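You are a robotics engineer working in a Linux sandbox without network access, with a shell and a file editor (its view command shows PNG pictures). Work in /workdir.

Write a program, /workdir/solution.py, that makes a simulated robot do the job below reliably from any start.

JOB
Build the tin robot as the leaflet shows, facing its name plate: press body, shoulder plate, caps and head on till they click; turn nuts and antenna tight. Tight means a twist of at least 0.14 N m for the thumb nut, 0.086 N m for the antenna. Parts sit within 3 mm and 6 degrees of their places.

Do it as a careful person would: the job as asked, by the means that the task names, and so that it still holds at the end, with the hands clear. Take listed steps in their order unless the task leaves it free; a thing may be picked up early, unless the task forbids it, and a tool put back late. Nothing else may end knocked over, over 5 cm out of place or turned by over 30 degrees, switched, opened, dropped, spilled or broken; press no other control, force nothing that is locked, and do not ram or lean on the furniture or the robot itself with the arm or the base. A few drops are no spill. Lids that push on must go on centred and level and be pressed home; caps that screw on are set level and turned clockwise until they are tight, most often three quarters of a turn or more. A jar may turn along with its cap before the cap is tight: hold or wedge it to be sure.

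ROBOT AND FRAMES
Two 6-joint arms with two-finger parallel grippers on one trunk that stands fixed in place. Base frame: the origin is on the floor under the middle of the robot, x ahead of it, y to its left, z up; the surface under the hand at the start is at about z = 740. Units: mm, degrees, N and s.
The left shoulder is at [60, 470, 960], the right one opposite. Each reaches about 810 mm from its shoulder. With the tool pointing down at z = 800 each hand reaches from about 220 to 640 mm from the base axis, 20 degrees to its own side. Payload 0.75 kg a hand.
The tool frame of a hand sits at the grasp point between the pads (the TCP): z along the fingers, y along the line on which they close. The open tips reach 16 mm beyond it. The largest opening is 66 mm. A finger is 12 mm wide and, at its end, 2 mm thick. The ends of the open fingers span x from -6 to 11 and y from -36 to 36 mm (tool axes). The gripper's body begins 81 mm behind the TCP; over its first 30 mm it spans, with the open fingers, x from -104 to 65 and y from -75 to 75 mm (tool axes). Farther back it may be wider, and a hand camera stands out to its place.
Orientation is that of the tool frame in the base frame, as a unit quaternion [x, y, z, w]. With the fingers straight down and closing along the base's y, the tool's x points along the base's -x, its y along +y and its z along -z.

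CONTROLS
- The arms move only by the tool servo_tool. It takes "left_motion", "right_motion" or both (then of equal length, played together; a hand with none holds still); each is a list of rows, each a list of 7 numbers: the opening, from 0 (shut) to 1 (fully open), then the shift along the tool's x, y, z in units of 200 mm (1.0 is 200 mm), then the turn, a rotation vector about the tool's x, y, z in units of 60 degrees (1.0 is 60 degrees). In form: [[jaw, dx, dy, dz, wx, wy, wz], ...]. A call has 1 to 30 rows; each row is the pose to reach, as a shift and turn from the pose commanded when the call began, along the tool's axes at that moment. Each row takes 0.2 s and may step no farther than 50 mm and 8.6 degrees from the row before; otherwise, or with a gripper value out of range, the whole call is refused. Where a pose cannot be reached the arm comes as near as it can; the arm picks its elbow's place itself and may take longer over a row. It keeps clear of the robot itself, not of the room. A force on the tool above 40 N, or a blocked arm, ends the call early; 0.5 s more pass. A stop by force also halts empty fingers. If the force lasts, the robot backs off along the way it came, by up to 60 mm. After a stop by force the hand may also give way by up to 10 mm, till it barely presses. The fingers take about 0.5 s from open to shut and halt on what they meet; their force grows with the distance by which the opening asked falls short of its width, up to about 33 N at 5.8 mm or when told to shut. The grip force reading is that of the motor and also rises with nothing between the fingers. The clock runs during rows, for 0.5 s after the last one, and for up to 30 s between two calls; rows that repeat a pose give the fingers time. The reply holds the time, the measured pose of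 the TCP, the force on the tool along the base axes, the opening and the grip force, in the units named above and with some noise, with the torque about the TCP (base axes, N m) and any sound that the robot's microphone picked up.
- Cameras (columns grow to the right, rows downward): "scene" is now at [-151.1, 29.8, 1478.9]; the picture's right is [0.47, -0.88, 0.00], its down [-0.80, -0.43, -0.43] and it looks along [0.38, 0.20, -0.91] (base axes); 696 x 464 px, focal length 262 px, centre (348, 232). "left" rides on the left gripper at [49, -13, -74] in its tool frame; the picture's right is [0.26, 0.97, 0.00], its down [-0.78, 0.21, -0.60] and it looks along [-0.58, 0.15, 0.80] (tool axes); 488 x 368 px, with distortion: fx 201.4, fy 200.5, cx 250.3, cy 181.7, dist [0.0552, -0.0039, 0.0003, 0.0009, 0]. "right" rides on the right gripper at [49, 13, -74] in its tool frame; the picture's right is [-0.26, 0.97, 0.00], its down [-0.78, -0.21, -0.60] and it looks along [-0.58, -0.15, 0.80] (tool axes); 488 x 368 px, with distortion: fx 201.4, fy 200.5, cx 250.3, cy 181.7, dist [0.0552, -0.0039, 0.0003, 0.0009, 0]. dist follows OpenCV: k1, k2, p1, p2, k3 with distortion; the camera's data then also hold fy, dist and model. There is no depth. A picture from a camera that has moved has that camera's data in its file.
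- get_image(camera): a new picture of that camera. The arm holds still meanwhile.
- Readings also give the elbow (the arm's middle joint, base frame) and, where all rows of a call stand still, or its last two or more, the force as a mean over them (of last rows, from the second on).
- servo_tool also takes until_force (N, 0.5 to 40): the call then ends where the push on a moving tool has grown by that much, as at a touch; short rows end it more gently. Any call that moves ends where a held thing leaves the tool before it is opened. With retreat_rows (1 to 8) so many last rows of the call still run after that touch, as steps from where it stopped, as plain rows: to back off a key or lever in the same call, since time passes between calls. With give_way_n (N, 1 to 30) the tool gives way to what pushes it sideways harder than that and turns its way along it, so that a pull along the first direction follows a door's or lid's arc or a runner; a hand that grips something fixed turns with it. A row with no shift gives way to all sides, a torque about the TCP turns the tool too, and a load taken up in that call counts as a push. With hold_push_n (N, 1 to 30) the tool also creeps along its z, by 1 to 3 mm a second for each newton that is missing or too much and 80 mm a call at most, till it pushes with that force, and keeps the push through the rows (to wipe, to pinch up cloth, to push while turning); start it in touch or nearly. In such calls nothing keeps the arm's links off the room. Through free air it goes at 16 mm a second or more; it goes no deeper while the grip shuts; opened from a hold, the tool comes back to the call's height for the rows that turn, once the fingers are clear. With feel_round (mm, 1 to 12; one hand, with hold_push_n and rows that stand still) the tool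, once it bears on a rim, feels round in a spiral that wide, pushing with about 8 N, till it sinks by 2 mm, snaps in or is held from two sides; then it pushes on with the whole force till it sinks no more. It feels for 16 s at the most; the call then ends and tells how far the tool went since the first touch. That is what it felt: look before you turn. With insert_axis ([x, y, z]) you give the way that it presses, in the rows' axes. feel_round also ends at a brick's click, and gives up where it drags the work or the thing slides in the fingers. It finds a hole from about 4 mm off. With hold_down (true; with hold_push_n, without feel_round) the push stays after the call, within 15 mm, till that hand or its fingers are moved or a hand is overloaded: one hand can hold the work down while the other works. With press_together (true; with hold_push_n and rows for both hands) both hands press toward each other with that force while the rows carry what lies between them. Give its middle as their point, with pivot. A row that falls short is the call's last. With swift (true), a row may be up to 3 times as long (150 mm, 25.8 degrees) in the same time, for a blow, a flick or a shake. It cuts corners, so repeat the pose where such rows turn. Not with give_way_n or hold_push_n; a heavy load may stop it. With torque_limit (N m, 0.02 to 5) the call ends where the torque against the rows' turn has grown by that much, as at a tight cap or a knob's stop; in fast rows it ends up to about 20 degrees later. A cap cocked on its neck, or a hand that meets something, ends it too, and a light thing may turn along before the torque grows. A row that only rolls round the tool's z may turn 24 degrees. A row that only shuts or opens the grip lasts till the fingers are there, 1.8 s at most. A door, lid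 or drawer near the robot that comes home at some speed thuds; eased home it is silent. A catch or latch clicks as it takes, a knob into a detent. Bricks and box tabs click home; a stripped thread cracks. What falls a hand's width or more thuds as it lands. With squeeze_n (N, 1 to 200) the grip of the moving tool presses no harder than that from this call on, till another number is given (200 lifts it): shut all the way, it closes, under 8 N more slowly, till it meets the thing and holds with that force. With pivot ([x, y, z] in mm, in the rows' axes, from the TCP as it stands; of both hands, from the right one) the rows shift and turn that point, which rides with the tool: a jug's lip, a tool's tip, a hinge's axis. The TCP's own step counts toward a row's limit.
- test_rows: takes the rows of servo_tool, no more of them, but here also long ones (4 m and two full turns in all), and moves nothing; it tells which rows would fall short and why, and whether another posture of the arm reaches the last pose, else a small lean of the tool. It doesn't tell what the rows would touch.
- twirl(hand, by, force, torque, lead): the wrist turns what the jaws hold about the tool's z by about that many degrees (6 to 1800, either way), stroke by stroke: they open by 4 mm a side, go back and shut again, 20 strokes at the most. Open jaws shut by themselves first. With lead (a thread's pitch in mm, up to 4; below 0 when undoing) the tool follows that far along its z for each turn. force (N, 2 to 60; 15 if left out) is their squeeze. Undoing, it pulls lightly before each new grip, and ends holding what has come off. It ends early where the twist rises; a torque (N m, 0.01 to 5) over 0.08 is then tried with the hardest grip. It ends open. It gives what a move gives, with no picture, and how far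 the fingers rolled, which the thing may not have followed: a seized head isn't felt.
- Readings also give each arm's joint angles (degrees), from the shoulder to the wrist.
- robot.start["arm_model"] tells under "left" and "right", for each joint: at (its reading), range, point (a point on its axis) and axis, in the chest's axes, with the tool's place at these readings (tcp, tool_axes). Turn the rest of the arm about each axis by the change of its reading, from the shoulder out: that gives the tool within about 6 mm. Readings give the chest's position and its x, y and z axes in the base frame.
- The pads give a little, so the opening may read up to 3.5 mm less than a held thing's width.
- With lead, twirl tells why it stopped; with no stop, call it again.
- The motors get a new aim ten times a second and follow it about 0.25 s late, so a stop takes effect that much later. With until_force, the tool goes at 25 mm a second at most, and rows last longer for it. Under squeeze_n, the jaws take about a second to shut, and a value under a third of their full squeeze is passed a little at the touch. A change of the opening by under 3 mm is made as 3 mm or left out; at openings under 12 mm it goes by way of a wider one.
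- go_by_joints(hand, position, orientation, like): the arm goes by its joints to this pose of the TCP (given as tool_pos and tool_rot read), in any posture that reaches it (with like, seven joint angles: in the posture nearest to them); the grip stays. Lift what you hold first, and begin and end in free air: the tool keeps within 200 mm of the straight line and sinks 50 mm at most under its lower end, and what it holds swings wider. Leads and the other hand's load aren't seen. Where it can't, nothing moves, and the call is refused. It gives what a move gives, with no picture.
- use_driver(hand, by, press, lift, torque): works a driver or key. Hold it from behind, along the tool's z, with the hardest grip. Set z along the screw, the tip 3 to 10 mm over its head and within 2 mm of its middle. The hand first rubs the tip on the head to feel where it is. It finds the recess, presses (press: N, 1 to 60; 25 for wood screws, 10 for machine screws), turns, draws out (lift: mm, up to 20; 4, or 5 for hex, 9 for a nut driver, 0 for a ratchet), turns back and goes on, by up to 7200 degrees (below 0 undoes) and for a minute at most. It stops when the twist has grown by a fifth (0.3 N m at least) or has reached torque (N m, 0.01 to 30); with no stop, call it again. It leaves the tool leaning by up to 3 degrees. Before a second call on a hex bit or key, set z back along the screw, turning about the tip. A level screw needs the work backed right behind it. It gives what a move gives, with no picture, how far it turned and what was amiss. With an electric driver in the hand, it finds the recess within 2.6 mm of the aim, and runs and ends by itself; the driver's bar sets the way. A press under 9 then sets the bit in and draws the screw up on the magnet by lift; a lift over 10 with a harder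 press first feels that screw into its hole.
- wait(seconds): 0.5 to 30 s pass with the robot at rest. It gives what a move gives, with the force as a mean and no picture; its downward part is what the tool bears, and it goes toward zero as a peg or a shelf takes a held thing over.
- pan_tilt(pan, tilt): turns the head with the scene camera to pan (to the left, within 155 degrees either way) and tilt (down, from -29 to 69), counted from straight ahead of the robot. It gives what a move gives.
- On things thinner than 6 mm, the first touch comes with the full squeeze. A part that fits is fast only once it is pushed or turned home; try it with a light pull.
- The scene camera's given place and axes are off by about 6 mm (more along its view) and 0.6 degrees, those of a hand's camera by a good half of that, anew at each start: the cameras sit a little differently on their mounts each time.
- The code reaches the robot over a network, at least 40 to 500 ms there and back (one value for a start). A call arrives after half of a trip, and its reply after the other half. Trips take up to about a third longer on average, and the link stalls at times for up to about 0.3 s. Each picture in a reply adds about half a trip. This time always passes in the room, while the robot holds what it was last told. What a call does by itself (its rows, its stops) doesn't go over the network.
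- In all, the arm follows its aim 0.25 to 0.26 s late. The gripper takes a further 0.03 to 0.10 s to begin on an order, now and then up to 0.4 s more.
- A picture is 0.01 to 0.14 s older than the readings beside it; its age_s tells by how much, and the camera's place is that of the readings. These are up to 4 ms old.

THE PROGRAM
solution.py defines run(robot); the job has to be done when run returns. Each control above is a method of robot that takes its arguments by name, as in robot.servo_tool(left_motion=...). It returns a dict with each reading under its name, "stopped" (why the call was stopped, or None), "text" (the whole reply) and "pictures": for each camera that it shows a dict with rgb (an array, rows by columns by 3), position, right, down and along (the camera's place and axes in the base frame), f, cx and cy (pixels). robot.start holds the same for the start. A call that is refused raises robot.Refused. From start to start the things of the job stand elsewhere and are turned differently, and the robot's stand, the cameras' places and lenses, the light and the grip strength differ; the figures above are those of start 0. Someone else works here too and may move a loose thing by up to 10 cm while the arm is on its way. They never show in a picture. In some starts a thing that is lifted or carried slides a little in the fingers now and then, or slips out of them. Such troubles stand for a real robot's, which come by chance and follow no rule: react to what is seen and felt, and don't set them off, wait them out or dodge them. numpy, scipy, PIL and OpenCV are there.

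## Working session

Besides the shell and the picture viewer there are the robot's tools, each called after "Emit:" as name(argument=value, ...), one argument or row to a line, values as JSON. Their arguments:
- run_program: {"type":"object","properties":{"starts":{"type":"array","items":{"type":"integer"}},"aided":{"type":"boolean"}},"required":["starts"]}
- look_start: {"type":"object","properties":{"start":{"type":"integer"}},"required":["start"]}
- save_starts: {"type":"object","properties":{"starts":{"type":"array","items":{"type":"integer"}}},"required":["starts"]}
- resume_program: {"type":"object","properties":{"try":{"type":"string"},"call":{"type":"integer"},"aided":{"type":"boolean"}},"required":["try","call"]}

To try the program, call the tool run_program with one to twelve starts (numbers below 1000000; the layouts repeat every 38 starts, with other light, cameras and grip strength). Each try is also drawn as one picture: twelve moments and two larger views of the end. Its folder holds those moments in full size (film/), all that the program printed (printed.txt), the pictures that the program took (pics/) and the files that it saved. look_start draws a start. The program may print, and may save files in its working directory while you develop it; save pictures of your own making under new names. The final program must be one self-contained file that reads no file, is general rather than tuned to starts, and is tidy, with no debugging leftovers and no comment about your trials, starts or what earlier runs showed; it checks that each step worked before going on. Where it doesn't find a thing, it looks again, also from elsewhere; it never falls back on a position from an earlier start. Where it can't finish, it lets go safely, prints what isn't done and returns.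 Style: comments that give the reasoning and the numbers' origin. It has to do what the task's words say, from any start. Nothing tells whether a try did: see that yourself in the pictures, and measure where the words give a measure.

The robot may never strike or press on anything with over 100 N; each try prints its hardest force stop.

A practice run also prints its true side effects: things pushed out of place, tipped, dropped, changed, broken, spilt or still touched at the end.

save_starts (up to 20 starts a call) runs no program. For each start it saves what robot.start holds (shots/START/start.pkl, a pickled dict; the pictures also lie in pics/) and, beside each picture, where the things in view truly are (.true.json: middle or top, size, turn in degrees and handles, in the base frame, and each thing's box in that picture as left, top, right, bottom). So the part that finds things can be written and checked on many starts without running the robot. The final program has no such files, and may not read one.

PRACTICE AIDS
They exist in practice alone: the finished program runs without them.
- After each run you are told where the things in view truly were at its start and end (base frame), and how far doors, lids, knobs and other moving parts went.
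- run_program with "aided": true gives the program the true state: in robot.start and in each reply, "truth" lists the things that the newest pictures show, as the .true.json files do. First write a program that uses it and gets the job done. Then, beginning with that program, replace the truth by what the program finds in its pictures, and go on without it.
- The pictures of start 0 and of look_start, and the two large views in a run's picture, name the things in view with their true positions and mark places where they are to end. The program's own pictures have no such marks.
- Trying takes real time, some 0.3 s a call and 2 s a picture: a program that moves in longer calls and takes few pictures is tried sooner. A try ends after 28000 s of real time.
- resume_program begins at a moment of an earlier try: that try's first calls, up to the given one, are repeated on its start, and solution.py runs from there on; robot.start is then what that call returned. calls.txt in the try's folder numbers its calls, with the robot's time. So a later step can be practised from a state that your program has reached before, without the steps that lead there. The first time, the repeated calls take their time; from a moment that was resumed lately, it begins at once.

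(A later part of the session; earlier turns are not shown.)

```bash
cd /workdir; cat src/d_kin.py src/e_arm.py
```

```text
# ---------------------------------------------------------------------------
# The arm's geometry, and how its true pose differs from its readings.
# ---------------------------------------------------------------------------

class Linkage:
    """Forward and inverse kinematics of one arm, with the lengths taken from robot.start['arm_model']."""

    def __init__(self, start, side):
        model = start['arm_model'][side]
        joints = [0, 1, 3, 4, 5, 6]     # The third entry is a joint that this arm doesn't have.
        points, at = np.array(model['point'])[joints], np.array(model['at'])[joints]
        self.limits = np.array(model['range'], float)[joints]
        self.sign = np.sign(model['axis'][0][2])
        self.shoulder = points[1] + [0, 0, round(start['chest position'][2], -1)]
        self.upper, self.fore, self.hand = np.linalg.norm(
            [points[2] - points[1], points[4] - points[2], model['tcp'] - points[4]], axis=1)
        upper = points[2] - points[1]
        self.kink = math.degrees(math.atan2(upper[:2] @ turn(Z, self.sign * at[0])[:2, 0], upper[2])) - at[1]

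    def frames(self, q):
        """The tool's pose, and the axes of the six joints with a point on each."""
        waist = turn(Z, self.sign * q[0])
        elbow = self.shoulder + (waist @ turn(Y, q[1] + self.kink))[:3, 2] * self.upper
        forearm = waist @ turn(Y, q[1] + q[2] - 90) @ turn(X, self.sign * q[3])
        wrist = elbow + forearm[:3, 0] * self.fore
        axes = forearm @ turn(Y, q[4] + 90) @ turn(Z, self.sign * q[5])
        return (pose(wrist + axes[:3, 2] * self.hand, axes),
                np.array([self.sign * Z, waist[:3, 1], waist[:3, 1], self.sign * forearm[:3, 0], forearm[:3, 1],
                          self.sign * axes[:3, 2]]),
                np.array([self.shoulder, self.shoulder, elbow, wrist, wrist, wrist]))

    def tool(self, q):
        return self.frames(q)[0]

    def slopes(self, q):
        """The tool's pose, and its step along its own axes for one degree of each joint."""
        T, axes, points = self.frames(q)
        R = T[:3, :3]
        return T, np.r_[R.T @ np.cross(axes, T[:3, 3] - points).T * RAD, R.T @ axes.T]

    def sag_and_drag(self, q):
        """How far each joint settles from its command under the arm's weight, and how far friction makes it trail.

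        Both are in degrees, and grow with the levers of the elbow, the wrist and the tool about the joint."""
        T, axes, points = self.frames(q)
        masses = np.array([points[2], points[3], T[:3, 3]])
        levers = np.cross(masses[None] - points[:, None], axes[:, None])[..., 2] / 300
        load, elbow_load = levers[1] @ [0.3, 0.5, 0.5], levers[2] @ [0, 0.5, 0.5]
        return (np.array([0, 0.69 * load + 0.05, 0.5 * elbow_load + 0.1, 1.1 * levers[3, 2], 0.5 * levers[4, 2] + 0.08, 0]),
                np.array([0.34, 0.3 + 0.33 * abs(load), 0.5, 0.17, 0.1, 0.26]))

    def solve(self, T):
        """The joint angles that reach the pose with the elbow up: one set for each way that the wrist can bend."""
        wrist = T[:3, 3] - T[:3, 2] * self.hand - self.shoulder
        span = np.linalg.norm(wrist)
        if not 60 < span < self.upper + self.fore - 1:
            return []
        lift = math.acos((self.upper ** 2 + span ** 2 - self.fore ** 2) / (2 * self.upper * span)) / RAD
        bend = math.acos((self.upper ** 2 + self.fore ** 2 - span ** 2) / (2 * self.upper * self.fore)) / RAD
        waist = heading(wrist)
        shoulder, elbow = angle_between(wrist, Z) - lift - self.kink, 180 - bend + self.kink
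        M = (turn(Z, waist) @ turn(Y, shoulder + elbow - 90))[:3, :3].T @ T[:3, :3]
        pitch = angle_between(M[:, 2], X)
        first, last = heading([-M[2, 2], M[1, 2]]), heading([M[0, 0] * -1, M[0, 1]])
        found = []
        for flip in (0, 180):
            found.append(wrap(np.array([self.sign * waist, shoulder, elbow, self.sign * (first + flip),
                                        -pitch if flip else pitch, self.sign * (last + flip)])))
        return sorted(found, key=lambda q: abs(q[3]))


class TrueTool:
    """The true pose of a tool, as a guess of 24 numbers: what the six joints' readings lack, how the arm's
    foot and the hand are off, and a small rest that holds only near the present posture."""

    SPREAD = [1, 1, 1, 3, 3, 3] + [8, 8, 8, 0.5, 0.5, 0.5] + [1, 1, 1, 0.4, 0.4, 0.4] + [0.6, 0.6, 0.6, 0.2, 0.2, 0.2]

    def __init__(self, linkage):
        self.linkage = linkage
        self.value = np.zeros(24)
        self.q = self.known = None

    def move(self, step):
        self.value = self.value + step

    def away_from(self, value):
        return self.value - value

    def at(self, q):
        """The true pose of the tool at these readings, and how it steps with the 24 numbers."""
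        T, by_joint = self.linkage.slopes(q + self.value[:6])
        foot = shift(*self.linkage.shoulder)
        T = foot @ from_step(self.value[6:12]) @ inv(foot) @ T @ from_step(self.value[12:18] + self.value[18:])
        return T, np.c_[by_joint, adjoint(inv(T) @ foot), np.eye(6), np.eye(6)]

    def link(self):
        if self.known is None or self.known[0] is not self.value or self.known[1] is not self.q:
            self.known = self.value, self.q, self.at(self.q)
        return self.known[2]

    def readings(self, T, margin=0.0):
        """The joint readings at which the true tool has this pose."""
        foot = shift(*self.linkage.shoulder)
        T = foot @ inv(from_step(self.value[6:12])) @ inv(foot) @ T @ inv(from_step(self.value[12:18] + self.value[18:]))
        found = [q - self.value[:6] for q in self.linkage.solve(T)]
        low, high = self.linkage.limits.T
        return [q for q in found if (q > low + margin).all() and (q < high - margin).all()]


# ---------------------------------------------------------------------------
# Moving an arm. Targets are true poses of the tool; the commands lead them by
# the joints' sag and friction.
# ---------------------------------------------------------------------------

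class Trouble(Exception):
    """A step did not go as meant; the message says what was seen or felt."""


def floats(values):
    return np.asarray(values, float).tolist()


def finger_balls():
    """Balls (x, y, z, radius) that fill the finger on the tool's +y side, with its pad at y = 0."""
    balls = []
    for z in (15.2, 12, 8, 3, -4, -13, -24, -37, -52, -70):
        t = min((16.2 - z) / 71.2, 1)
        inner, outer = 6.8 * t, 1.8 + 29.2 * t
        r = (outer - inner) / 2
        balls += [(x, inner + r, z, r) for x in np.linspace(-1.3 - 24.7 * t + r, 8.6 + 16 * t - r, 3)]
    return np.array(balls)


FINGER_BALLS = finger_balls()
# The rail, the large camera, the small camera and the motors, each about 5 mm over size.
PALM_BALLS = np.array([(x, y, -99, 24) for x in (-16, 16) for y in (-55, -28, 0, 28, 55)]
                      + [(-80, 0, -112, 36), (-48, 0, -128, 30), (52, -11, -84, 20), (52, 11, -84, 20),
                         (0, 0, -138, 42), (0, 0, -178, 42)], float)


def moved(T, balls):
    return np.c_[apply(T, balls[:, :3]), balls[:, 3]]


class Arm:
    ROW_SHIFT, ROW_TURN = 48.0, 8.2     # Just under what servo_tool allows a row.
    FULL, GIRTH = 66.0, 45.0            # The largest opening, and the radius of the arm's links.
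    # Degrees that each joint gives for 1 N m, from the torque that is read against the joints' lag.
    GIVE = np.array([0.17, 0.135, 0.14, 0.7, 0.7, 4.0])

    def __init__(self, robot, side, belief):
        self.robot, self.side, self.belief = robot, side, belief
        self.linkage = Linkage(robot.start, side)
        self.tool = belief.add(TrueTool(self.linkage), TrueTool.SPREAD)
        self.take(robot.start)
        self.picture = Picture(robot.start['pictures'][side])
        self.told_mount = inv(self.linkage.tool(self.q)) @ self.picture.read
        self.mount = belief.add(Guess(self.told_mount), [2.5, 2.5, 3.5, 0.3, 0.3, 0.3])
        self.jaw, self.held, self.other = self.FULL, None, None
        self.bias = np.zeros(6)
        self.lose_aim()

    @property
    def q(self):
        return self.tool.q

    @property
    def T(self):
        return self.tool.link()[0]

    def refine(self, q, read):
        """The joints are read to 0.1 degree, nearly 1 mm at the hand; the tool's pose tells them ten times finer."""
        T, slopes = self.linkage.slopes(q)
        q = q + np.linalg.solve(slopes.T @ slopes + 0.1 * np.eye(6), slopes.T @ to_step(inv(T) @ read))
        if self.q is not None:
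            keep = np.r_[np.ones(18), np.full(6, math.exp(-np.abs(q - self.q).sum() / 150 - 0.002))]
            self.tool.value = self.tool.value * keep
            self.belief.loosen(self.tool, TrueTool.SPREAD * np.sqrt(1 - keep ** 2), keep)
        self.tool.q = q

    def take(self, reply):
        """Takes over the readings of a reply."""
        own = {key[len(self.side) + 1:]: value for key, value in reply.items() if key.startswith(self.side + '_')}
        self.refine(np.delete(own['joint angles'], 2), pose(own['tool_pos'], Rotation.from_quat(own['tool_rot']).as_matrix()))
        self.opening, self.grip_force = own['opening'], own['gripper_force']
        self.force = np.array(own.get('mean force', own['contact_force']), float)
        self.twist = -self.T[:3, 2] @ own['ft_torque']      # Positive where something resists a clockwise roll.

    def call(self, control, **arguments):
        try:
            reply = getattr(self.robot, control)(**arguments)
        except self.robot.Refused as refusal:
            raise Trouble('%s was refused: %s' % (control, refusal))
        self.take(reply)
        self.other.take(reply)
        self.text = reply['text']
        self.stopped = reply['stopped'] or next((key for key in reply if 'out of reach' in key), None)

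    def shoot(self):
        self.picture = Picture(self.robot.get_image(camera=self.side)['pictures'][self.side], self.picture.table_tint)
        self.refine(self.q, self.picture.read @ inv(self.told_mount))
        return self.picture

    def balls(self, q=None, opening=None):
        """Balls that fill the arm; those of the fingers come first."""
        q = self.q if q is None else q
        T, _, points = self.linkage.frames(q + self.tool.value[:6])
        finger = FINGER_BALLS + [0, (self.opening if opening is None else opening) / 2, 0, 0]
        links = np.r_[np.linspace(points[3], points[2], 7), np.linspace(points[2], points[1], 5)[1:3]]
        return np.r_[moved(self.tool.at(q)[0], np.r_[finger, finger * [1, -1, 1, 1], PALM_BALLS]),
                     np.c_[links, np.full(len(links), self.GIRTH)]]

    def posture(self, T, near=None, spare=4.0):
        """The readings for a true pose, or None. The wrist stays bent one way, clear of its dead point,
        and the elbow keeps 16 degrees of bend; `spare` degrees are left to the joints' limits."""
        found = [q for q in self.tool.readings(T, spare) if q[4] > 4 + 2 * spare and abs(q[3]) < 110
                 and q[2] - self.linkage.kink > 8 + 2 * spare]
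        return found[0] if found and (near is None or np.abs(found[0] - near).max() < 60) else None

    def line(self, poses, step, near):
        """Readings along straight lines through true poses, `step` mm apart."""
        path = [near]
        for A, B in zip([poses[0]] + poses, poses):
            span = to_step(inv(A) @ B)
            n = math.ceil(max(np.linalg.norm(span[:3]) / step, np.linalg.norm(span[3:]) / min(6, 1 + step / 3), 1))
            for k in range(1, n + 1):
                path.append(self.posture(blend(A, B, k / n), path[-1], 0.5))
                if path[-1] is None:
                    raise Trouble('a straight move is out of reach of the %s arm' % self.side)
        return path[1:]

    def command(self, q, lean):
        """The command that brings the joints to rest at q, when they come from the sides that `lean` tells."""
        sag, drag = self.linkage.sag_and_drag(q)
        return q - sag + lean * drag - self.bias

    def lose_aim(self):
        """After a call that set its own course, the command is taken to be where the arm would rest."""
        self.lean, self.sure = np.zeros(6), False
        self.aim = self.command(self.q, self.lean)

    def regain_aim(self):
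        """Rows count from the last command, which a move by the joints makes known again. In free air only."""
        T = self.linkage.tool(self.aim)
        self.call('go_by_joints', hand=self.side, position=floats(T[:3, 3]), like=floats(np.insert(self.aim, 2, 0)),
                  orientation=floats(Rotation.from_matrix(T[:3, :3]).as_quat()))
        self.sure = not self.stopped

    def split(self, aims):
        """Puts in as many commands as it takes to keep each step within the limits of a row."""
        out, last = [], self.aim
        for aim in aims:
            n = 1
            while True:
                between = np.linspace(last, aim, n + 1)
                poses = [self.linkage.tool(q) for q in between]
                steps = np.array([to_step(inv(A) @ B) for A, B in zip(poses, poses[1:])])
                excess = max(np.linalg.norm(steps[:, :3], axis=1).max() / self.ROW_SHIFT,
                             np.linalg.norm(steps[:, 3:], axis=1).max() / self.ROW_TURN)
                if excess <= 1:
                    break
                n = max(n + 1, int(n * excess))
            out += list(between[1:])
            last = aim
        return out

    def play(self, aims, jaw=None, **options):
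        """Sends rows through these commands, with the opening in mm. Any early end is a Trouble."""
        self.jaw = self.jaw if jaw is None else min(jaw, self.FULL)
        aims = self.split(aims)
        while aims:
            start = inv(self.linkage.tool(self.aim))
            steps = np.array([to_step(start @ self.linkage.tool(aim)) for aim in aims[:30]])
            # A rotation vector wraps round at 180 degrees, so a call ends before that.
            steps = steps[np.logical_and.accumulate(np.linalg.norm(steps[:, 3:], axis=1) < 170)]
            rows = np.c_[np.full(len(steps), self.jaw / self.FULL), steps / np.repeat([200, 60], 3)]
            self.call('servo_tool', **{self.side + '_motion': floats(rows)}, **options)
            self.aim, aims = aims[len(rows) - 1], aims[len(rows):]
            note_joints(self)
            if self.stopped:
                self.lose_aim()
                raise Trouble('the %s arm was stopped: %s' % (self.side, self.stopped))

    def lead(self, path, last):
        """The commands that draw the joints along a path of readings; a joint that hardly moves keeps its lean."""
        aims = []
        for q in path:
            moving = np.abs(q - last) > 0.15
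            self.lean, last = np.where(moving, np.sign(q - last), self.lean), np.where(moving, q, last)
            aims.append(self.command(q, self.lean))
        return aims

    def glide(self, *poses, step=20.0, jaw=None):
        """Moves along straight lines."""
        self.play(self.lead(self.line([self.T, *poses], step, self.q)[1:], self.q), jaw)

    def land(self, start, end, step, jaw=None, free=True):
        """Moves from `start` to `end` so that it arrives within a millimetre.

        A joint stops anywhere within its band of friction, unless it is drawn there from a known side.
        So every joint is first wound back beyond that band. A landing in free air also teaches the bias."""
        path = self.line([start, end], step, self.q)
        travel = path[-1] - path[0]
        self.lean = np.where(np.abs(travel) > [0.5, 0.1, 0.1, 0.5, 0.5, 0.5], np.sign(travel), [1, 1, 1, 1, 0, 1])
        back = self.command(path[0], -self.lean) - self.lean * np.maximum(0.3 - 0.3 * np.abs(travel), 0)
        self.play([back, back] + [self.command(q, self.lean) for q in path[1:]], jaw)
        if free and self.sure:
            self.bias += 0.3 * np.clip(self.q - path[-1], -0.4, 0.4)

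    def bend(self, force):
        """What to add to the command for the tool to push with this force (N, base axes) and in no other way."""
        T, axes, points = self.linkage.frames(self.q)
        return self.GIVE * (np.cross(axes, T[:3, 3] - points) @ force) / 1000

    def grip(self, jaw, **options):
        self.play([self.aim], jaw, **options)

    def roll(self, by, rate, **options):
        """Turns the wrist alone, clockwise by so many degrees, `rate` to a row. Returns whether it was stopped."""
        count = max(math.ceil(abs(by) / rate), 1)
        rows = [[self.jaw / self.FULL, 0, 0, 0, 0, 0, float(by * k / count / 60)] for k in range(1, count + 1)]
        self.call('servo_tool', **{self.side + '_motion': rows}, **options)
        self.aim = self.aim + [0, 0, 0, 0, 0, by * self.linkage.sign]
        if self.stopped:
            self.lose_aim()
        return bool(self.stopped)
```

```bash
cd /workdir; cat src/f_scene.py
```

```text
# ---------------------------------------------------------------------------
# What the program knows of the table, and how the arms move over it.
# ---------------------------------------------------------------------------

def downward(point, yaw=0.0, pitch=0.0):
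    """A tool pointing down with its camera behind it as it faces `yaw`; `pitch` swings the fingers ahead."""
    return shift(*point) @ turn(Z, yaw) @ turn(Y, 180 - pitch)


def raised(T, height):
    return shift(0, 0, height) @ T


class Part:
    """A thing on the table, in a hand or in its place; its chain leads from the base frame to it."""

    def __init__(self, kind):
        self.kind, self.shape = kind, SHAPES[kind]
        self.guess, self.chain = None, []
        self.host = None        # The part or arm that it rides on.
        self.built = False

    @property
    def T(self):
        return follow(self.chain)[0]

    @property
    def centre(self):
        return apply(self.T, self.shape.centre)


class Scene:
    def __init__(self, robot):
        self.robot, self.belief, self.parts = robot, Belief(), []
        self.left, self.right = self.arms = [Arm(robot, side, self.belief) for side in ('left', 'right')]
        self.left.other, self.right.other = self.right, self.left
        self.fixtures = []      # The poses and shapes of what is only in the way.
        self.table = None       # The outline of the table's top, as far as it was seen.
        for arm in self.arms:
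            self.belief.fit(self.fingers(arm, arm, 1.0), (14, 8, 4, 2))

    def put(self, part, host, T, spread, about=None):
        """Gives the part a new guess: T in the frame of its host, which is a part, an arm or None for the table.

        The spread counts along the host's axes, and its turns are about the part's middle or the point `about`."""
        self.belief.drop(part.guess)
        before = [] if host is None else [host.tool] if isinstance(host, Arm) else host.chain
        middle = shift(*(apply(T, part.shape.centre) if about is None else about))
        part.guess = self.belief.add(Guess(middle), spread)
        part.host, part.chain = host, [*before, part.guess, inv(middle) @ T]
        for arm in self.arms:
            arm.held = part if arm is host else None if arm.held is part else arm.held
        if part not in self.parts:
            self.parts.append(part)
        for rider in self.parts:
            if rider.host is part:
                rider.chain = part.chain + rider.chain[-2:]

    def lay(self, part, T, slack=3.0, spin=4.0):
        self.put(part, None, T, [slack, slack, 0.15, 0.1, 0.1, spin])

    def forget(self, part):
        self.belief.drop(part.guess)
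        self.parts.remove(part)
        for arm in self.arms:
            arm.held = None if arm.held is part else arm.held

    # Looking.

    def fingers(self, viewer, arm, weight=0.0):
        chain = [Back(viewer.mount)] + ([] if arm is viewer else [Back(viewer.tool), arm.tool])
        return [Sighting(viewer.picture, FINGERS[s], chain + [shift(0, s * arm.opening / 2, 0)], weight) for s in BOTH]

    def sightings(self, viewer, wanted):
        """The wanted parts as the viewer's last picture should show them, followed by all that may hide them."""
        eye = [Back(viewer.mount), Back(viewer.tool)]
        found = [Sighting(viewer.picture, part.shape, eye + part.chain) for part in wanted]
        found += [Sighting(viewer.picture, part.shape, eye + part.chain, 0.0) for part in self.parts if part not in wanted]
        found += [Sighting(viewer.picture, PALM, eye + [viewer.other.tool], 0.0)]
        return found + self.fingers(viewer, viewer) + self.fingers(viewer, viewer.other)

    def snap(self, viewer, parts, reach):
        """Shifts the guesses so that the parts cover the right colours, up to `reach` pixels away."""
        sightings = self.sightings(viewer, parts)
        offset, _ = best_shift(sightings, reach)
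        first = sightings[0]
        chain = first.chain + [shift(*first.shape.centre)]
        T, cov = follow(chain)[0], self.belief.cov
        ray = viewer.picture.rays(viewer.picture.project(T[:3, 3]) + offset)[0]
        self.belief.pin(chain, pose(ray * np.linalg.norm(T[:3, 3]), T), [1.5, 1.5, 1.5, 99, 99, 99])
        self.belief.cov = cov

    def fit(self, viewers, parts, reaches=(6, 3, 2), search=0):
        """Fits the parts to the viewers' last pictures. Returns the share of each part's edges that was found.

        A part that isn't found must not bend the calibration, so the fit is then made again without it."""
        saved = self.belief.save()
        if search:
            self.snap(viewers[0], parts, search)
        views = [self.sightings(viewer, parts) for viewer in viewers]
        jump = self.belief.fit([s for view in views for s in view], reaches)
        seen = {part: sum(view[k].seen for view in views) for k, part in enumerate(parts)}
        found = {part: sum(view[k].seen * view[k].support for view in views) / max(seen[part], 8)
                 for k, part in enumerate(parts)}
        note_fit(self, viewers, views, parts, found, seen, jump)
        good = [part for part in parts if found[part] > FOUND or seen[part] < 8]
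        if len(good) < len(parts):
            self.belief.restore(saved)
            if good:
                self.belief.fit([s for viewer in viewers for s in self.sightings(viewer, good)], reaches)
        return found

    def look(self, viewers, parts, **how):
        for viewer in viewers:
            viewer.shoot()
        return self.fit(viewers, parts, **how)

    def aimed(self, arm, point, axes, distance, spot=(0, -0.2)):
        """The tool's pose with these axes that has the point in view just beyond the fingertips."""
        return pose(point - axes[:3, :3] @ apply(arm.mount.value, unit([*spot, 1]) * distance), axes)

    # Keeping clear.

    def obstacles(self, skip=()):
        return [(part.T, part.shape) for part in self.parts
                if part not in skip and not isinstance(part.host, Arm)] + self.fixtures

    def load(self, arm):
        """The balls of what the arm holds, in the tool's axes."""
        return moved(inv(arm.T) @ arm.held.T, arm.held.shape.balls) if arm.held else np.zeros((0, 4))

    def gaps(self, arm, balls, obstacles, others=None):
        """How far each ball is from the table, the obstacles, the arm's own foot and the other arm (up to 30 mm)."""
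        P, r = balls[:, :3], balls[:, 3]
        gaps = np.minimum(P[:, 2] - TABLE_Z - r, 30)
        for T, shape in obstacles:
            gaps = np.minimum(gaps, shape.gaps(apply(inv(T), P), r))
        foot = np.linalg.norm(P[:, :2] - arm.linkage.shoulder[:2], axis=1) - r - 110
        gaps = np.minimum(gaps, np.where(r < Arm.GIRTH, np.maximum(foot, P[:, 2] - r - arm.linkage.shoulder[2] - 50), 30))
        if others is None:
            others = np.r_[arm.other.balls(), moved(arm.other.T, self.load(arm.other))]
        if len(others):
            # The robot refuses moves that bring its arms within some 20 mm of each other.
            gaps = np.minimum(gaps, (cdist(P, others[:, :3]) - others[:, 3]).min(1) - r - 20)
        return gaps

    def free(self, arm, corners, obstacles):
        """Whether a path of readings keeps 15 mm clear of everything, or as clear as its ends allow."""
        path = [corners[0]]
        for a, b in zip(corners, corners[1:]):
            path += list(np.linspace(a, b, 2 + int((np.abs(b - a) * [10, 10, 7, 4, 4, 2]).sum() / 14))[1:])
        load, opening = self.load(arm), max(arm.opening, arm.jaw)
        balls = np.array([np.r_[arm.balls(q, opening), moved(arm.tool.at(q)[0], load)] for q in path])
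        gaps = self.gaps(arm, balls.reshape(-1, 4), obstacles).reshape(len(path), -1)
        wanted = np.full(gaps.shape, 15.0)
        for end in (0, -1):
            away = np.linalg.norm(balls[..., :3] - balls[end, :, :3], axis=2)
            wanted = np.minimum(wanted, gaps[end].min() - 1.5 + 0.12 * away)
        return (gaps >= wanted).all()

    def above(self, arm, q, height, pull):
        """The readings with the tool lifted to a height and drawn in, and drawn in more where it can't reach."""
        T = arm.tool.at(q)[0]
        inward = unit((arm.linkage.shoulder - T[:3, 3]) * [1, 1, 0])
        for more in range(0, 200, 15):
            found = arm.posture(shift(*(inward * (pull + more) + Z * max(height - T[2, 3], 0))) @ T, q, 1.0)
            if found is not None:
                return found
        return q

    def route(self, arm, goal):
        """The lowest free path: a part that slips has the least way to fall."""
        obstacles = self.obstacles()
        for height, pull in [(0, 0)] + [(h, p) for p in (0, 100, 200) for h in (815, 860, 910, 970, 1040, 1120)]:
            corners = [arm.q, self.above(arm, arm.q, height, pull), self.above(arm, goal, height, pull), goal]
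            if self.free(arm, corners, obstacles):
                return corners[1:]
        return None

    def travel(self, arm, goal, jaw=None):
        """Takes the arm through free air to these readings; the other arm makes way if need be."""
        if not arm.sure:
            arm.regain_aim()
        corners = self.route(arm, goal)
        if corners is None and not self.parked(arm.other):
            self.park(arm.other)
            corners = self.route(arm, goal)
        if corners is None:
            raise Trouble('no free way was found for the %s arm' % arm.side)
        aims, last = [], arm.q
        for q in corners:
            if np.abs(q - last).max() > 0.2 or q is goal:
                # The arm follows 0.25 s late; a repeated row keeps it from cutting the corner.
                aims += arm.lead([q], last) * (1 if q is goal else 2)
                last = q
        arm.play(aims, jaw)

    def rest_posture(self, arm):
        """High up and on the arm's own side, with the wrist rolled as it is."""
        inward = -np.sign(arm.linkage.shoulder[1])
        return np.array([arm.linkage.sign * inward * 10, -12, 100, 0, 85, arm.q[5]])

    def parked(self, arm):
        return np.abs(arm.q - self.rest_posture(arm)).max() < 4

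    def park(self, arm):
        if not self.parked(arm):
            goal = self.rest_posture(arm)
            if self.route(arm, goal) is None:
                raise Trouble('the %s arm has no free way out' % arm.side)
            self.travel(arm, goal)

    def watch(self, viewer, point, subjects, worker_postures=()):
        """Brings the viewer's camera to where it sees the most of the subjects from the side, clear of the other arm."""
        worker, obstacles = viewer.other, self.obstacles()
        others = np.concatenate([worker.balls(q) for q in [worker.q, *worker_postures]]
                                + [moved(worker.T, self.load(worker))])
        facing = heading(point - viewer.linkage.shoulder)
        sightings = [s for s in self.sightings(viewer, subjects) if s.chain[1:2] and isinstance(s.chain[1], Back)]
        places = [follow(s.chain[2:])[0] for s in sightings]
        own, options = self.fingers(viewer, viewer), []
        for yaw in facing + np.arange(-75, 76, 15):
            for pitch in (45, 30, 15, 60):
                for distance in (190, 215, 240, 280):
                    T = self.aimed(viewer, point, downward(point, yaw, pitch), distance)
                    q = viewer.posture(T)
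                    if q is None or self.gaps(viewer, viewer.balls(q), obstacles, others).min() < 12:
                        continue
                    for s, place in zip(sightings, places):
                        s.chain = [inv(T @ viewer.mount.value) @ place]
                    lay_out(sightings + own, 5)
                    merit = np.sqrt([s.weights.sum() for s in sightings[:len(subjects)]]).prod() ** (1 / len(subjects))
                    options.append((merit * (1 - np.abs(q - viewer.q).sum() / 3000), q))
                    break
        for _, q in sorted(options, key=lambda option: -option[0])[:4]:
            if self.route(viewer, q) is not None:
                self.travel(viewer, q, Arm.FULL)
                return True
        return False
```

```bash
cd /workdir; cat src/h_handle.py
```

```text
# ---------------------------------------------------------------------------
# Picking parts up and setting them down, till the left hand holds one as it is to go on.
# ---------------------------------------------------------------------------

PAD = np.array([3.0, 0.0, 12.2])    # The middle of the pads in the tool's axes, 4 mm from the fingertips.
STEEPEST = 56                       # With more lean than this, the cameras come down to the table.


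class Grip:
    """Two faces to take a part by. A grip that isn't `final` only serves to move or turn the part."""

    def __init__(self, centre, axis, width, final=True, room=22.0, pad=PAD):
        self.centre, self.axis, self.width, self.final, self.pad = np.array(centre, float), axis, width, final, pad
        self.gape = min(width + room, Arm.FULL)


ON_AXIS = PAD * [0, 1, 1]           # What is to be twirled has to sit on the wrist's axis.
GRIPS = {
    # A rod slips out of the narrow fingertips when the stand is slid, so it is taken 16 mm deeper, and aslant.
    'stand': [Grip((s * 22, 6, 41), X, 5.6, room=14, pad=PAD - 16 * Z) for s in BOTH],
    'foot': [Grip((0, 0, 9), Y, 56.4), Grip((0, 0, 9), X, 31.4, False)],
    'leg': [Grip((0, 0, 36), X, 24)],
    'hip': [Grip((0, 0, 9.3), Y, 45.1, room=12)],
    'nut': [Grip((0, 0, 8.5), X, 19.4, pad=ON_AXIS)],
    # The body lies on its only side that is narrow enough for the fingers, so it is turned by a side wall.
    'body': [Grip((0, 0, 62), Y, 56)] + [Grip((s * 38, -13, 66), X, 4, False, 18) for s in BOTH],
    'motor': [Grip((0, 0, 30), X, 35.2), Grip((0, 0, 30), Y, 25.3), Grip((0, 0, 17), X, 35.2, False),
              Grip((0, 0, 17), Y, 25.3, False)],
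    'key': [Grip((0, 0, 4), Y, 3.8)],
    'panel': [Grip((0, 0, 30), Y, 3.8)],
    'shoulder': [Grip((0, 0, 26), Y, 11.8), Grip((0, 0, 26), X, 11.8)],
    'arm': [Grip((0, 0, 8.5), X, 20.8)],
    'cap': [Grip((0, 0, 6.5), X, 21)],
    'ring': [Grip((0, 0, 6), X, 29.8)],
    'head': [Grip((0, 0, 28), Y, 41.6), Grip((0, 0, 20.3), X, 53.8, False)],
    'crown': [Grip((0, 0, 6), X, 31.4)],
    'antenna': [Grip((0, 0, 7), X, 16, pad=ON_AXIS)],
}
RACKED = ('key', 'panel')
# After how many degrees about its z a part looks the same again; ROUND parts are tried in steps of 15.
ROUND = 15
REPEAT = {'stand': 360, 'leg': ROUND, 'nut': ROUND, 'cap': ROUND, 'ring': ROUND, 'crown': ROUND, 'antenna': ROUND,
          'hip': 180, 'shoulder': 180}


class Grasp:
    """A grip with a direction for the hand; H is the tool's pose in the part's frame.

    The hand is spun about the part's z, skewed off the faces, and tilted about the line that it shuts on."""

    def __init__(self, grip, spin, tilt, skew=0):
        self.grip, self.spin, self.tilt, self.skew = grip, spin, tilt, skew
        self.across = turn(Z, spin)[:3, :3] @ grip.axis
        axes = np.c_[np.cross(self.across, -Z), self.across, -Z]
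        self.H = pose(grip.centre, axes) @ turn(X, skew) @ turn(Y, tilt) @ shift(*-grip.pad)


@cache
def grasps(kind):
    spins = range(0, 360, ROUND if REPEAT.get(kind) == ROUND or kind == 'stand' else 180)
    # What stands in the rack can't be turned, but has some play in its slot; a skew gives 20 mm more reach.
    skews = (0, -6, 6) if kind in RACKED else (0,)
    tilts = [*range(-170, 181, 10), -45, 45]
    return [Grasp(grip, spin, tilt, skew) for grip in GRIPS[kind] for spin in spins for tilt in tilts for skew in skews]


def resting(shape, up):
    """The pose of a shape on the table, with its direction `up` upward and its middle over the origin."""
    R = turn(np.cross(up, Z) if abs(up[2]) < 0.9999 else X, angle_between(up, Z))
    # The outlines of standing parts begin just above their bottoms, where the edges are bevelled.
    bottom = 0 if up[2] > 0.999 and shape.low[2] >= 0 else apply(R, shape.vertices)[:, 2].min()
    return shift(*-apply(R, shape.centre)[:2], TABLE_Z - bottom) @ R


class Handler(Scene):
    BACK = 45.0     # The hand looks from this far before a grasp, and leaves by as much.

    def tool_for(self, P, grasp):
        """The tool's pose for a grasp, lifted where a fingertip would come within 1.3 mm of the table."""
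        T = P @ grasp.H
        lowest = apply(T, [(x, y * grasp.grip.width / 2, 16.2) for x in (-1.3, 8.6) for y in BOTH])[:, 2].min()
        return raised(T, np.clip(TABLE_Z + 1.3 - lowest, 0, 3))

    def room(self, arm, part, P, grasp, obstacles):
        """The readings for a grasp of the part at P, and the least gap on the way in; None if it can't be done."""
        T = self.tool_for(P, grasp)
        q = arm.posture(T)
        if q is None:
            return None
        way = [q] + [arm.posture(U, q, 2.0) for U in (T @ shift(0, 0, -20), T @ shift(0, 0, -self.BACK), raised(T, 30))]
        if any(p is None for p in way):
            return None
        gape = grasp.grip.gape
        balls = np.concatenate([arm.balls(p, gape) for p in way[:3]])
        if balls[:, 2].min() < TABLE_Z + 1.5 or part.shape.gaps(apply(inv(P), balls[:, :3]), balls[:, 3]).min() < 0:
            return None
        # The fingertips may come close to the table; for this test they are lifted off it.
        balls[:, 2] = np.maximum(balls[:, 2], np.where(balls[:, 3] < 5, TABLE_Z + 12, 0))
        gap = self.gaps(arm, balls, obstacles, ()).min()
        return (q, gap) if gap > 2.5 else None

    def holds(self, arm, part, P, obstacles, options):
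        """Yields those of the grasps that the arm can take the part by, with their costs; upright and near ones first."""
        if not options:
            return
        tools = P @ np.array([g.H for g in options])
        wrists = tools[:, :3, 3] - tools[:, :3, 2] * arm.linkage.hand - arm.linkage.shoulder
        lean, span = np.degrees(np.arccos(np.clip(-tools[:, 2, 2], -1, 1))), np.linalg.norm(wrists, axis=1)
        # The camera is best on the shoulder's side of the hand, where the wrist's roll is in its middle.
        roll = np.abs(wrap(np.degrees(np.arctan2(-tools[:, 1, 0], -tools[:, 0, 0]) - np.arctan2(wrists[:, 1], wrists[:, 0]))))
        costs = lean + 0.1 * roll + 0.3 * np.maximum(span - 560, 0) + 0.2 * np.maximum(300 - span, 0)
        costs += [6 * abs(grasp.skew) for grasp in options]
        for k in np.argsort(costs):
            if lean[k] < STEEPEST and span[k] < 605 and abs(tools[k, 2, 1]) < 0.2:
                found = self.room(arm, part, P, options[k], obstacles)
                if found:
                    yield costs[k] + 3 * max(10 - found[1], 0), options[k]

    def best_holds(self, arm, part, obstacles, options, count=8):
        return sorted(islice(self.holds(arm, part, part.T, obstacles, options), count), key=lambda hold: hold[0])

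    def spots(self, part, arm, obstacles):
        """Free places on the table for the part: near it, and well within the left arm's reach."""
        grid = np.stack(np.meshgrid(np.arange(200, 720, 15.0), np.arange(-600, 850, 15.0)), -1).reshape(-1, 2)
        radius = np.linalg.norm(np.sort(part.shape.high - part.shape.low)[1:]) / 2
        grid = grid[(grid @ self.table[:, :2].T + self.table[:, 2]).max(1) < -min(radius, 35) - 20]
        P, gaps = np.c_[grid, np.full(len(grid), TABLE_Z + 10)], np.full(len(grid), 30.0)
        for T, shape in obstacles:
            gaps = np.minimum(gaps, shape.gaps(apply(inv(T), P), np.full(len(P), radius)))
        reach, own = (np.linalg.norm(grid - a.linkage.shoulder[:2], axis=1) for a in (self.left, arm))
        costs = (0.15 * np.linalg.norm(grid - part.centre[:2], axis=1) - 2 * gaps + np.maximum(reach - 520, 0)
                 + 0.5 * np.maximum(320 - reach, 0) + 0.3 * np.maximum(own - 560, 0))
        chosen = []
        for k in np.argsort(costs):
            if gaps[k] > 10 and own[k] < 720 and all(np.linalg.norm(grid[k] - spot) > 35 for spot in chosen):
                chosen.append(grid[k])
                if len(chosen) == 30:
                    break
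        return chosen

    def places(self, arm, part, grasp, up, spot, obstacles):
        """Yields the poses in which the arm can set the part down from this grasp, with `up` upward."""
        if grasp.H[:3, 2] @ up > -math.cos(STEEPEST * RAD):
            return
        options = []
        for yaw in range(0, 360, 20):
            P = shift(*spot) @ turn(Z, yaw) @ resting(part.shape, up)
            T = P @ grasp.H
            if np.linalg.norm(T[:3, 3] - T[:3, 2] * arm.linkage.hand - arm.linkage.shoulder) < 605:
                q = arm.posture(T)
                if q is not None:
                    options.append((abs(q[3]) + 0.3 * abs(q[5]) + 2 * max(45 - q[2], 0) + max(30 - q[4], 0), yaw, P))
        for _, _, P in sorted(options)[:10]:
            found = self.room(arm, part, P, grasp, obstacles)
            if found and found[1] > 6:
                yield P

    def next_move(self, part, finals, keep_out=()):
        """The arm and the grasp for the part's next move, and where to set it down (None: it stays in the hand).

        `finals` are the grasps that the part can go on with. With `keep_out`, it only has to leave those shapes."""
        obstacles = self.obstacles([part, part.host])
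        if not keep_out:
            for _, grasp in self.best_holds(self.left, part, obstacles, finals):
                return self.left, grasp, None
        up, later, every = part.T[2, :3], self.obstacles([part]) + list(keep_out), grasps(part.kind)
        righting = [grasp for grasp in every if grasp.H[2, 2] < -math.cos(STEEPEST * RAD)]

        def can(arms, P, options):
            return any(next(self.holds(arm, part, P, later, options), None) for arm in arms)

        def nearer(P):
            reach, was = (np.linalg.norm((T[:3, 3] - self.left.linkage.shoulder)[:2]) for T in (P, part.T))
            return up[2] < 0.9 or bool(keep_out) or reach < was - 40 or can([self.left], P, every[::7]) and not can([self.left], part.T, every)

        # In the order of how much a move gains: which grasps serve, which way is up then, and what must hold there.
        aims = [(righting, lambda grasp: Z, lambda P: can([self.left], P, finals)), (righting, lambda grasp: Z, nearer)]
        if up[2] < -0.5:
            aims.append((every, lambda grasp: unit(-grasp.H[:3, 2] * [1, 1, 0]), lambda P: True))
        if up[2] < 0.9:
            aims.append((every, lambda grasp: up, lambda P: can(self.arms, P, righting)))
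        for options, upward, serves in aims:
            picks = [(cost, arm, grasp) for arm in self.arms for cost, grasp in self.best_holds(arm, part, obstacles, options)]
            # A hand that leans reaches farther, so such grasps are tried too, after the best.
            picks += [(cost + 100, arm, grasp) for arm in self.arms for cost, grasp in
                      self.best_holds(arm, part, obstacles, [g for g in options if abs(g.tilt) >= 30], 4)]
            spots = {arm: self.spots(part, arm, later) for arm in {pick[1] for pick in picks}}
            for first, last in ((0, 4), (4, 30)):
                for _, arm, grasp in sorted(picks, key=lambda pick: pick[0]):
                    for spot in spots[arm][first:last]:
                        tries = 1 if REPEAT.get(part.kind) == ROUND and upward(grasp) is Z else 5
                        for P in islice(self.places(arm, part, grasp, upward(grasp), spot, later), tries):
                            if serves(P):
                                return arm, grasp, P
        raise Trouble('no hand can get at the %s' % part.kind)

    def sight(self, arm, part, search):
        """Measures a loose part from where the hand is."""
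        self.belief.loosen(part.guess, [1, 1, 0, 0, 0, 1.5] if part.host is None else np.full(6, 0.3))
        together = [part] + [part.host] * (part.host is not None)
        if self.look([arm], together, reaches=(8, 4, 2), search=search)[part] < FOUND + 0.1:
            self.seek(arm, part)

    def close_on(self, arm, part, grasp):
        """Grips the part. Returns False, with the hand still empty, if the part isn't where it was."""
        planned, grip = part.T, grasp.grip
        self.travel(arm, arm.posture(self.tool_for(planned, grasp) @ shift(0, 0, -self.BACK), None, 0.5), Arm.FULL)
        for search in (24, 0, 0):
            before = part.T
            self.sight(arm, part, search)
            T = self.tool_for(part.T, grasp)
            if (np.linalg.norm(part.centre - apply(planned, part.shape.centre)) > 25
                    or not self.room(arm, part, part.T, grasp, self.obstacles([part, part.host]))):
                return False
            change = to_step(inv(before) @ part.T)
            if np.linalg.norm(change[:3]) < 3 and np.linalg.norm(change[3:]) < 6:
                break
            arm.glide(T @ shift(0, 0, -35))
        arm.land(T @ shift(0, 0, -30), T, 5, grip.gape)
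        miss = to_step(inv(T) @ arm.T)
        note('  grasp miss', miss, arm.force, arm.bias)
        if miss[2] < -4:
            arm.glide(T @ shift(0, 0, -self.BACK))
            raise Trouble('the fingers met something on the way to the %s' % part.kind)
        arm.grip(0)
        # The pads give, so the opening reads up to 3.5 mm under the width.
        if not max(grip.width - 5, 0.3) < arm.opening < grip.width + 1.5:
            width = arm.opening
            arm.grip(grip.gape)
            arm.glide(arm.T @ shift(0, 0, -self.BACK))
            raise Trouble('the fingers shut to %.1f mm on the %s' % (width, part.kind))
        return True

    def pick(self, arm, part, grasp):
        if not self.close_on(arm, part, grasp):
            return False
        # The shutting fingers centre the part and square it up.
        held, grip = inv(arm.T) @ part.T, grasp.grip
        middle, across = apply(held, grip.centre), held[:3, :3] @ grasp.across
        held = shift(middle[0], 0, middle[2]) @ turn(np.cross(across, Y), angle_between(across, Y)) @ shift(*-middle) @ held
        self.put(part, arm, held, [1.2, 0.3, 0.8, 1.5, 2, 1], grip.pad)
        arm.grasp = grasp
        arm.glide(raised(arm.T, 30), step=10)
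        self.gauge([arm], part)
        return True

    def gauge(self, viewers, part, beside=()):
        """Measures how the part sits in the hand, where it may have slid or swung about the pads."""
        arm = part.host
        if arm.opening < max(arm.grasp.grip.width - 6, 0.3):
            raise Trouble('the %s has left the fingers' % part.kind)
        for viewer in viewers:
            viewer.shoot()
        self.belief.loosen(part.guess, [0.6, 0.1, 0.6, 0.5, 1, 0.3])
        start, results = self.belief.save(), []
        slides = [(0, 0, 0)] + [(x, z, a) for a in (0, -12, 12) for x, z in ((0, 4), (4, 2), (-4, 2), (0, 8), (0, -4))]
        for x, z, angle in slides:
            self.belief.restore(start)
            if results:
                self.belief.loosen(part.guess, [2, 0.5, 2, 2, 6, 2])
                part.guess.move([x, 0, z, 0, angle, 0])
            results.append((self.fit(viewers, [part, *beside], (8, 4, 2))[part], self.belief.save()))
            if results[-1][0] > 0.62:
                break
        found, best = max(results, key=lambda result: result[0] + 0.05 * (result is results[0]))
        self.belief.restore(best)
        note('  in hand', to_step(arm.grasp.H @ inv(arm.T) @ part.T), arm.opening)
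        if found < FOUND:
            raise Trouble('the %s is not seen in the fingers' % part.kind)

    def let_go(self, arm, gape, back):
        arm.grip(gape)
        arm.glide(arm.T @ shift(0, 0, -back), step=12)

    def set_down(self, arm, P):
        part = arm.held
        start = arm.posture(raised(P @ inv(part.T) @ arm.T, 25), None, 0.5)
        if start is None:
            raise Trouble('the %s can not be set down as it is held' % part.kind)
        self.travel(arm, start)
        self.gauge([arm], part)
        T = P @ inv(part.T) @ arm.T
        # It is aimed 1 mm into the table, so that the part surely stands before the fingers open.
        arm.land(raised(T, 15), raised(T, -1), 3, free=False)
        note('  set down miss', to_step(inv(T) @ arm.T), arm.force)
        self.lay(part, shift(*((part.centre - apply(P, part.shape.centre)) * [1, 1, 0])) @ P, 2, 3)
        self.let_go(arm, arm.grasp.grip.gape, self.BACK)

    def fetch(self, part, finals, keep_out=()):
        """Moves the part till the left hand holds it by a final grasp, or till it has left the shapes `keep_out`."""
        for _ in range(8):
            arm, grasp, place = self.next_move(part, finals, keep_out)
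            note('move', part.kind, arm.side, grasp.grip.centre, grasp.spin, grasp.tilt, part.centre, place is not None and place[:3, 3])
            if self.pick(arm, part, grasp):
                if place is None:
                    return
                self.set_down(arm, place)
                if keep_out:
                    return
        raise Trouble('the %s could not be brought to hand' % part.kind)
```

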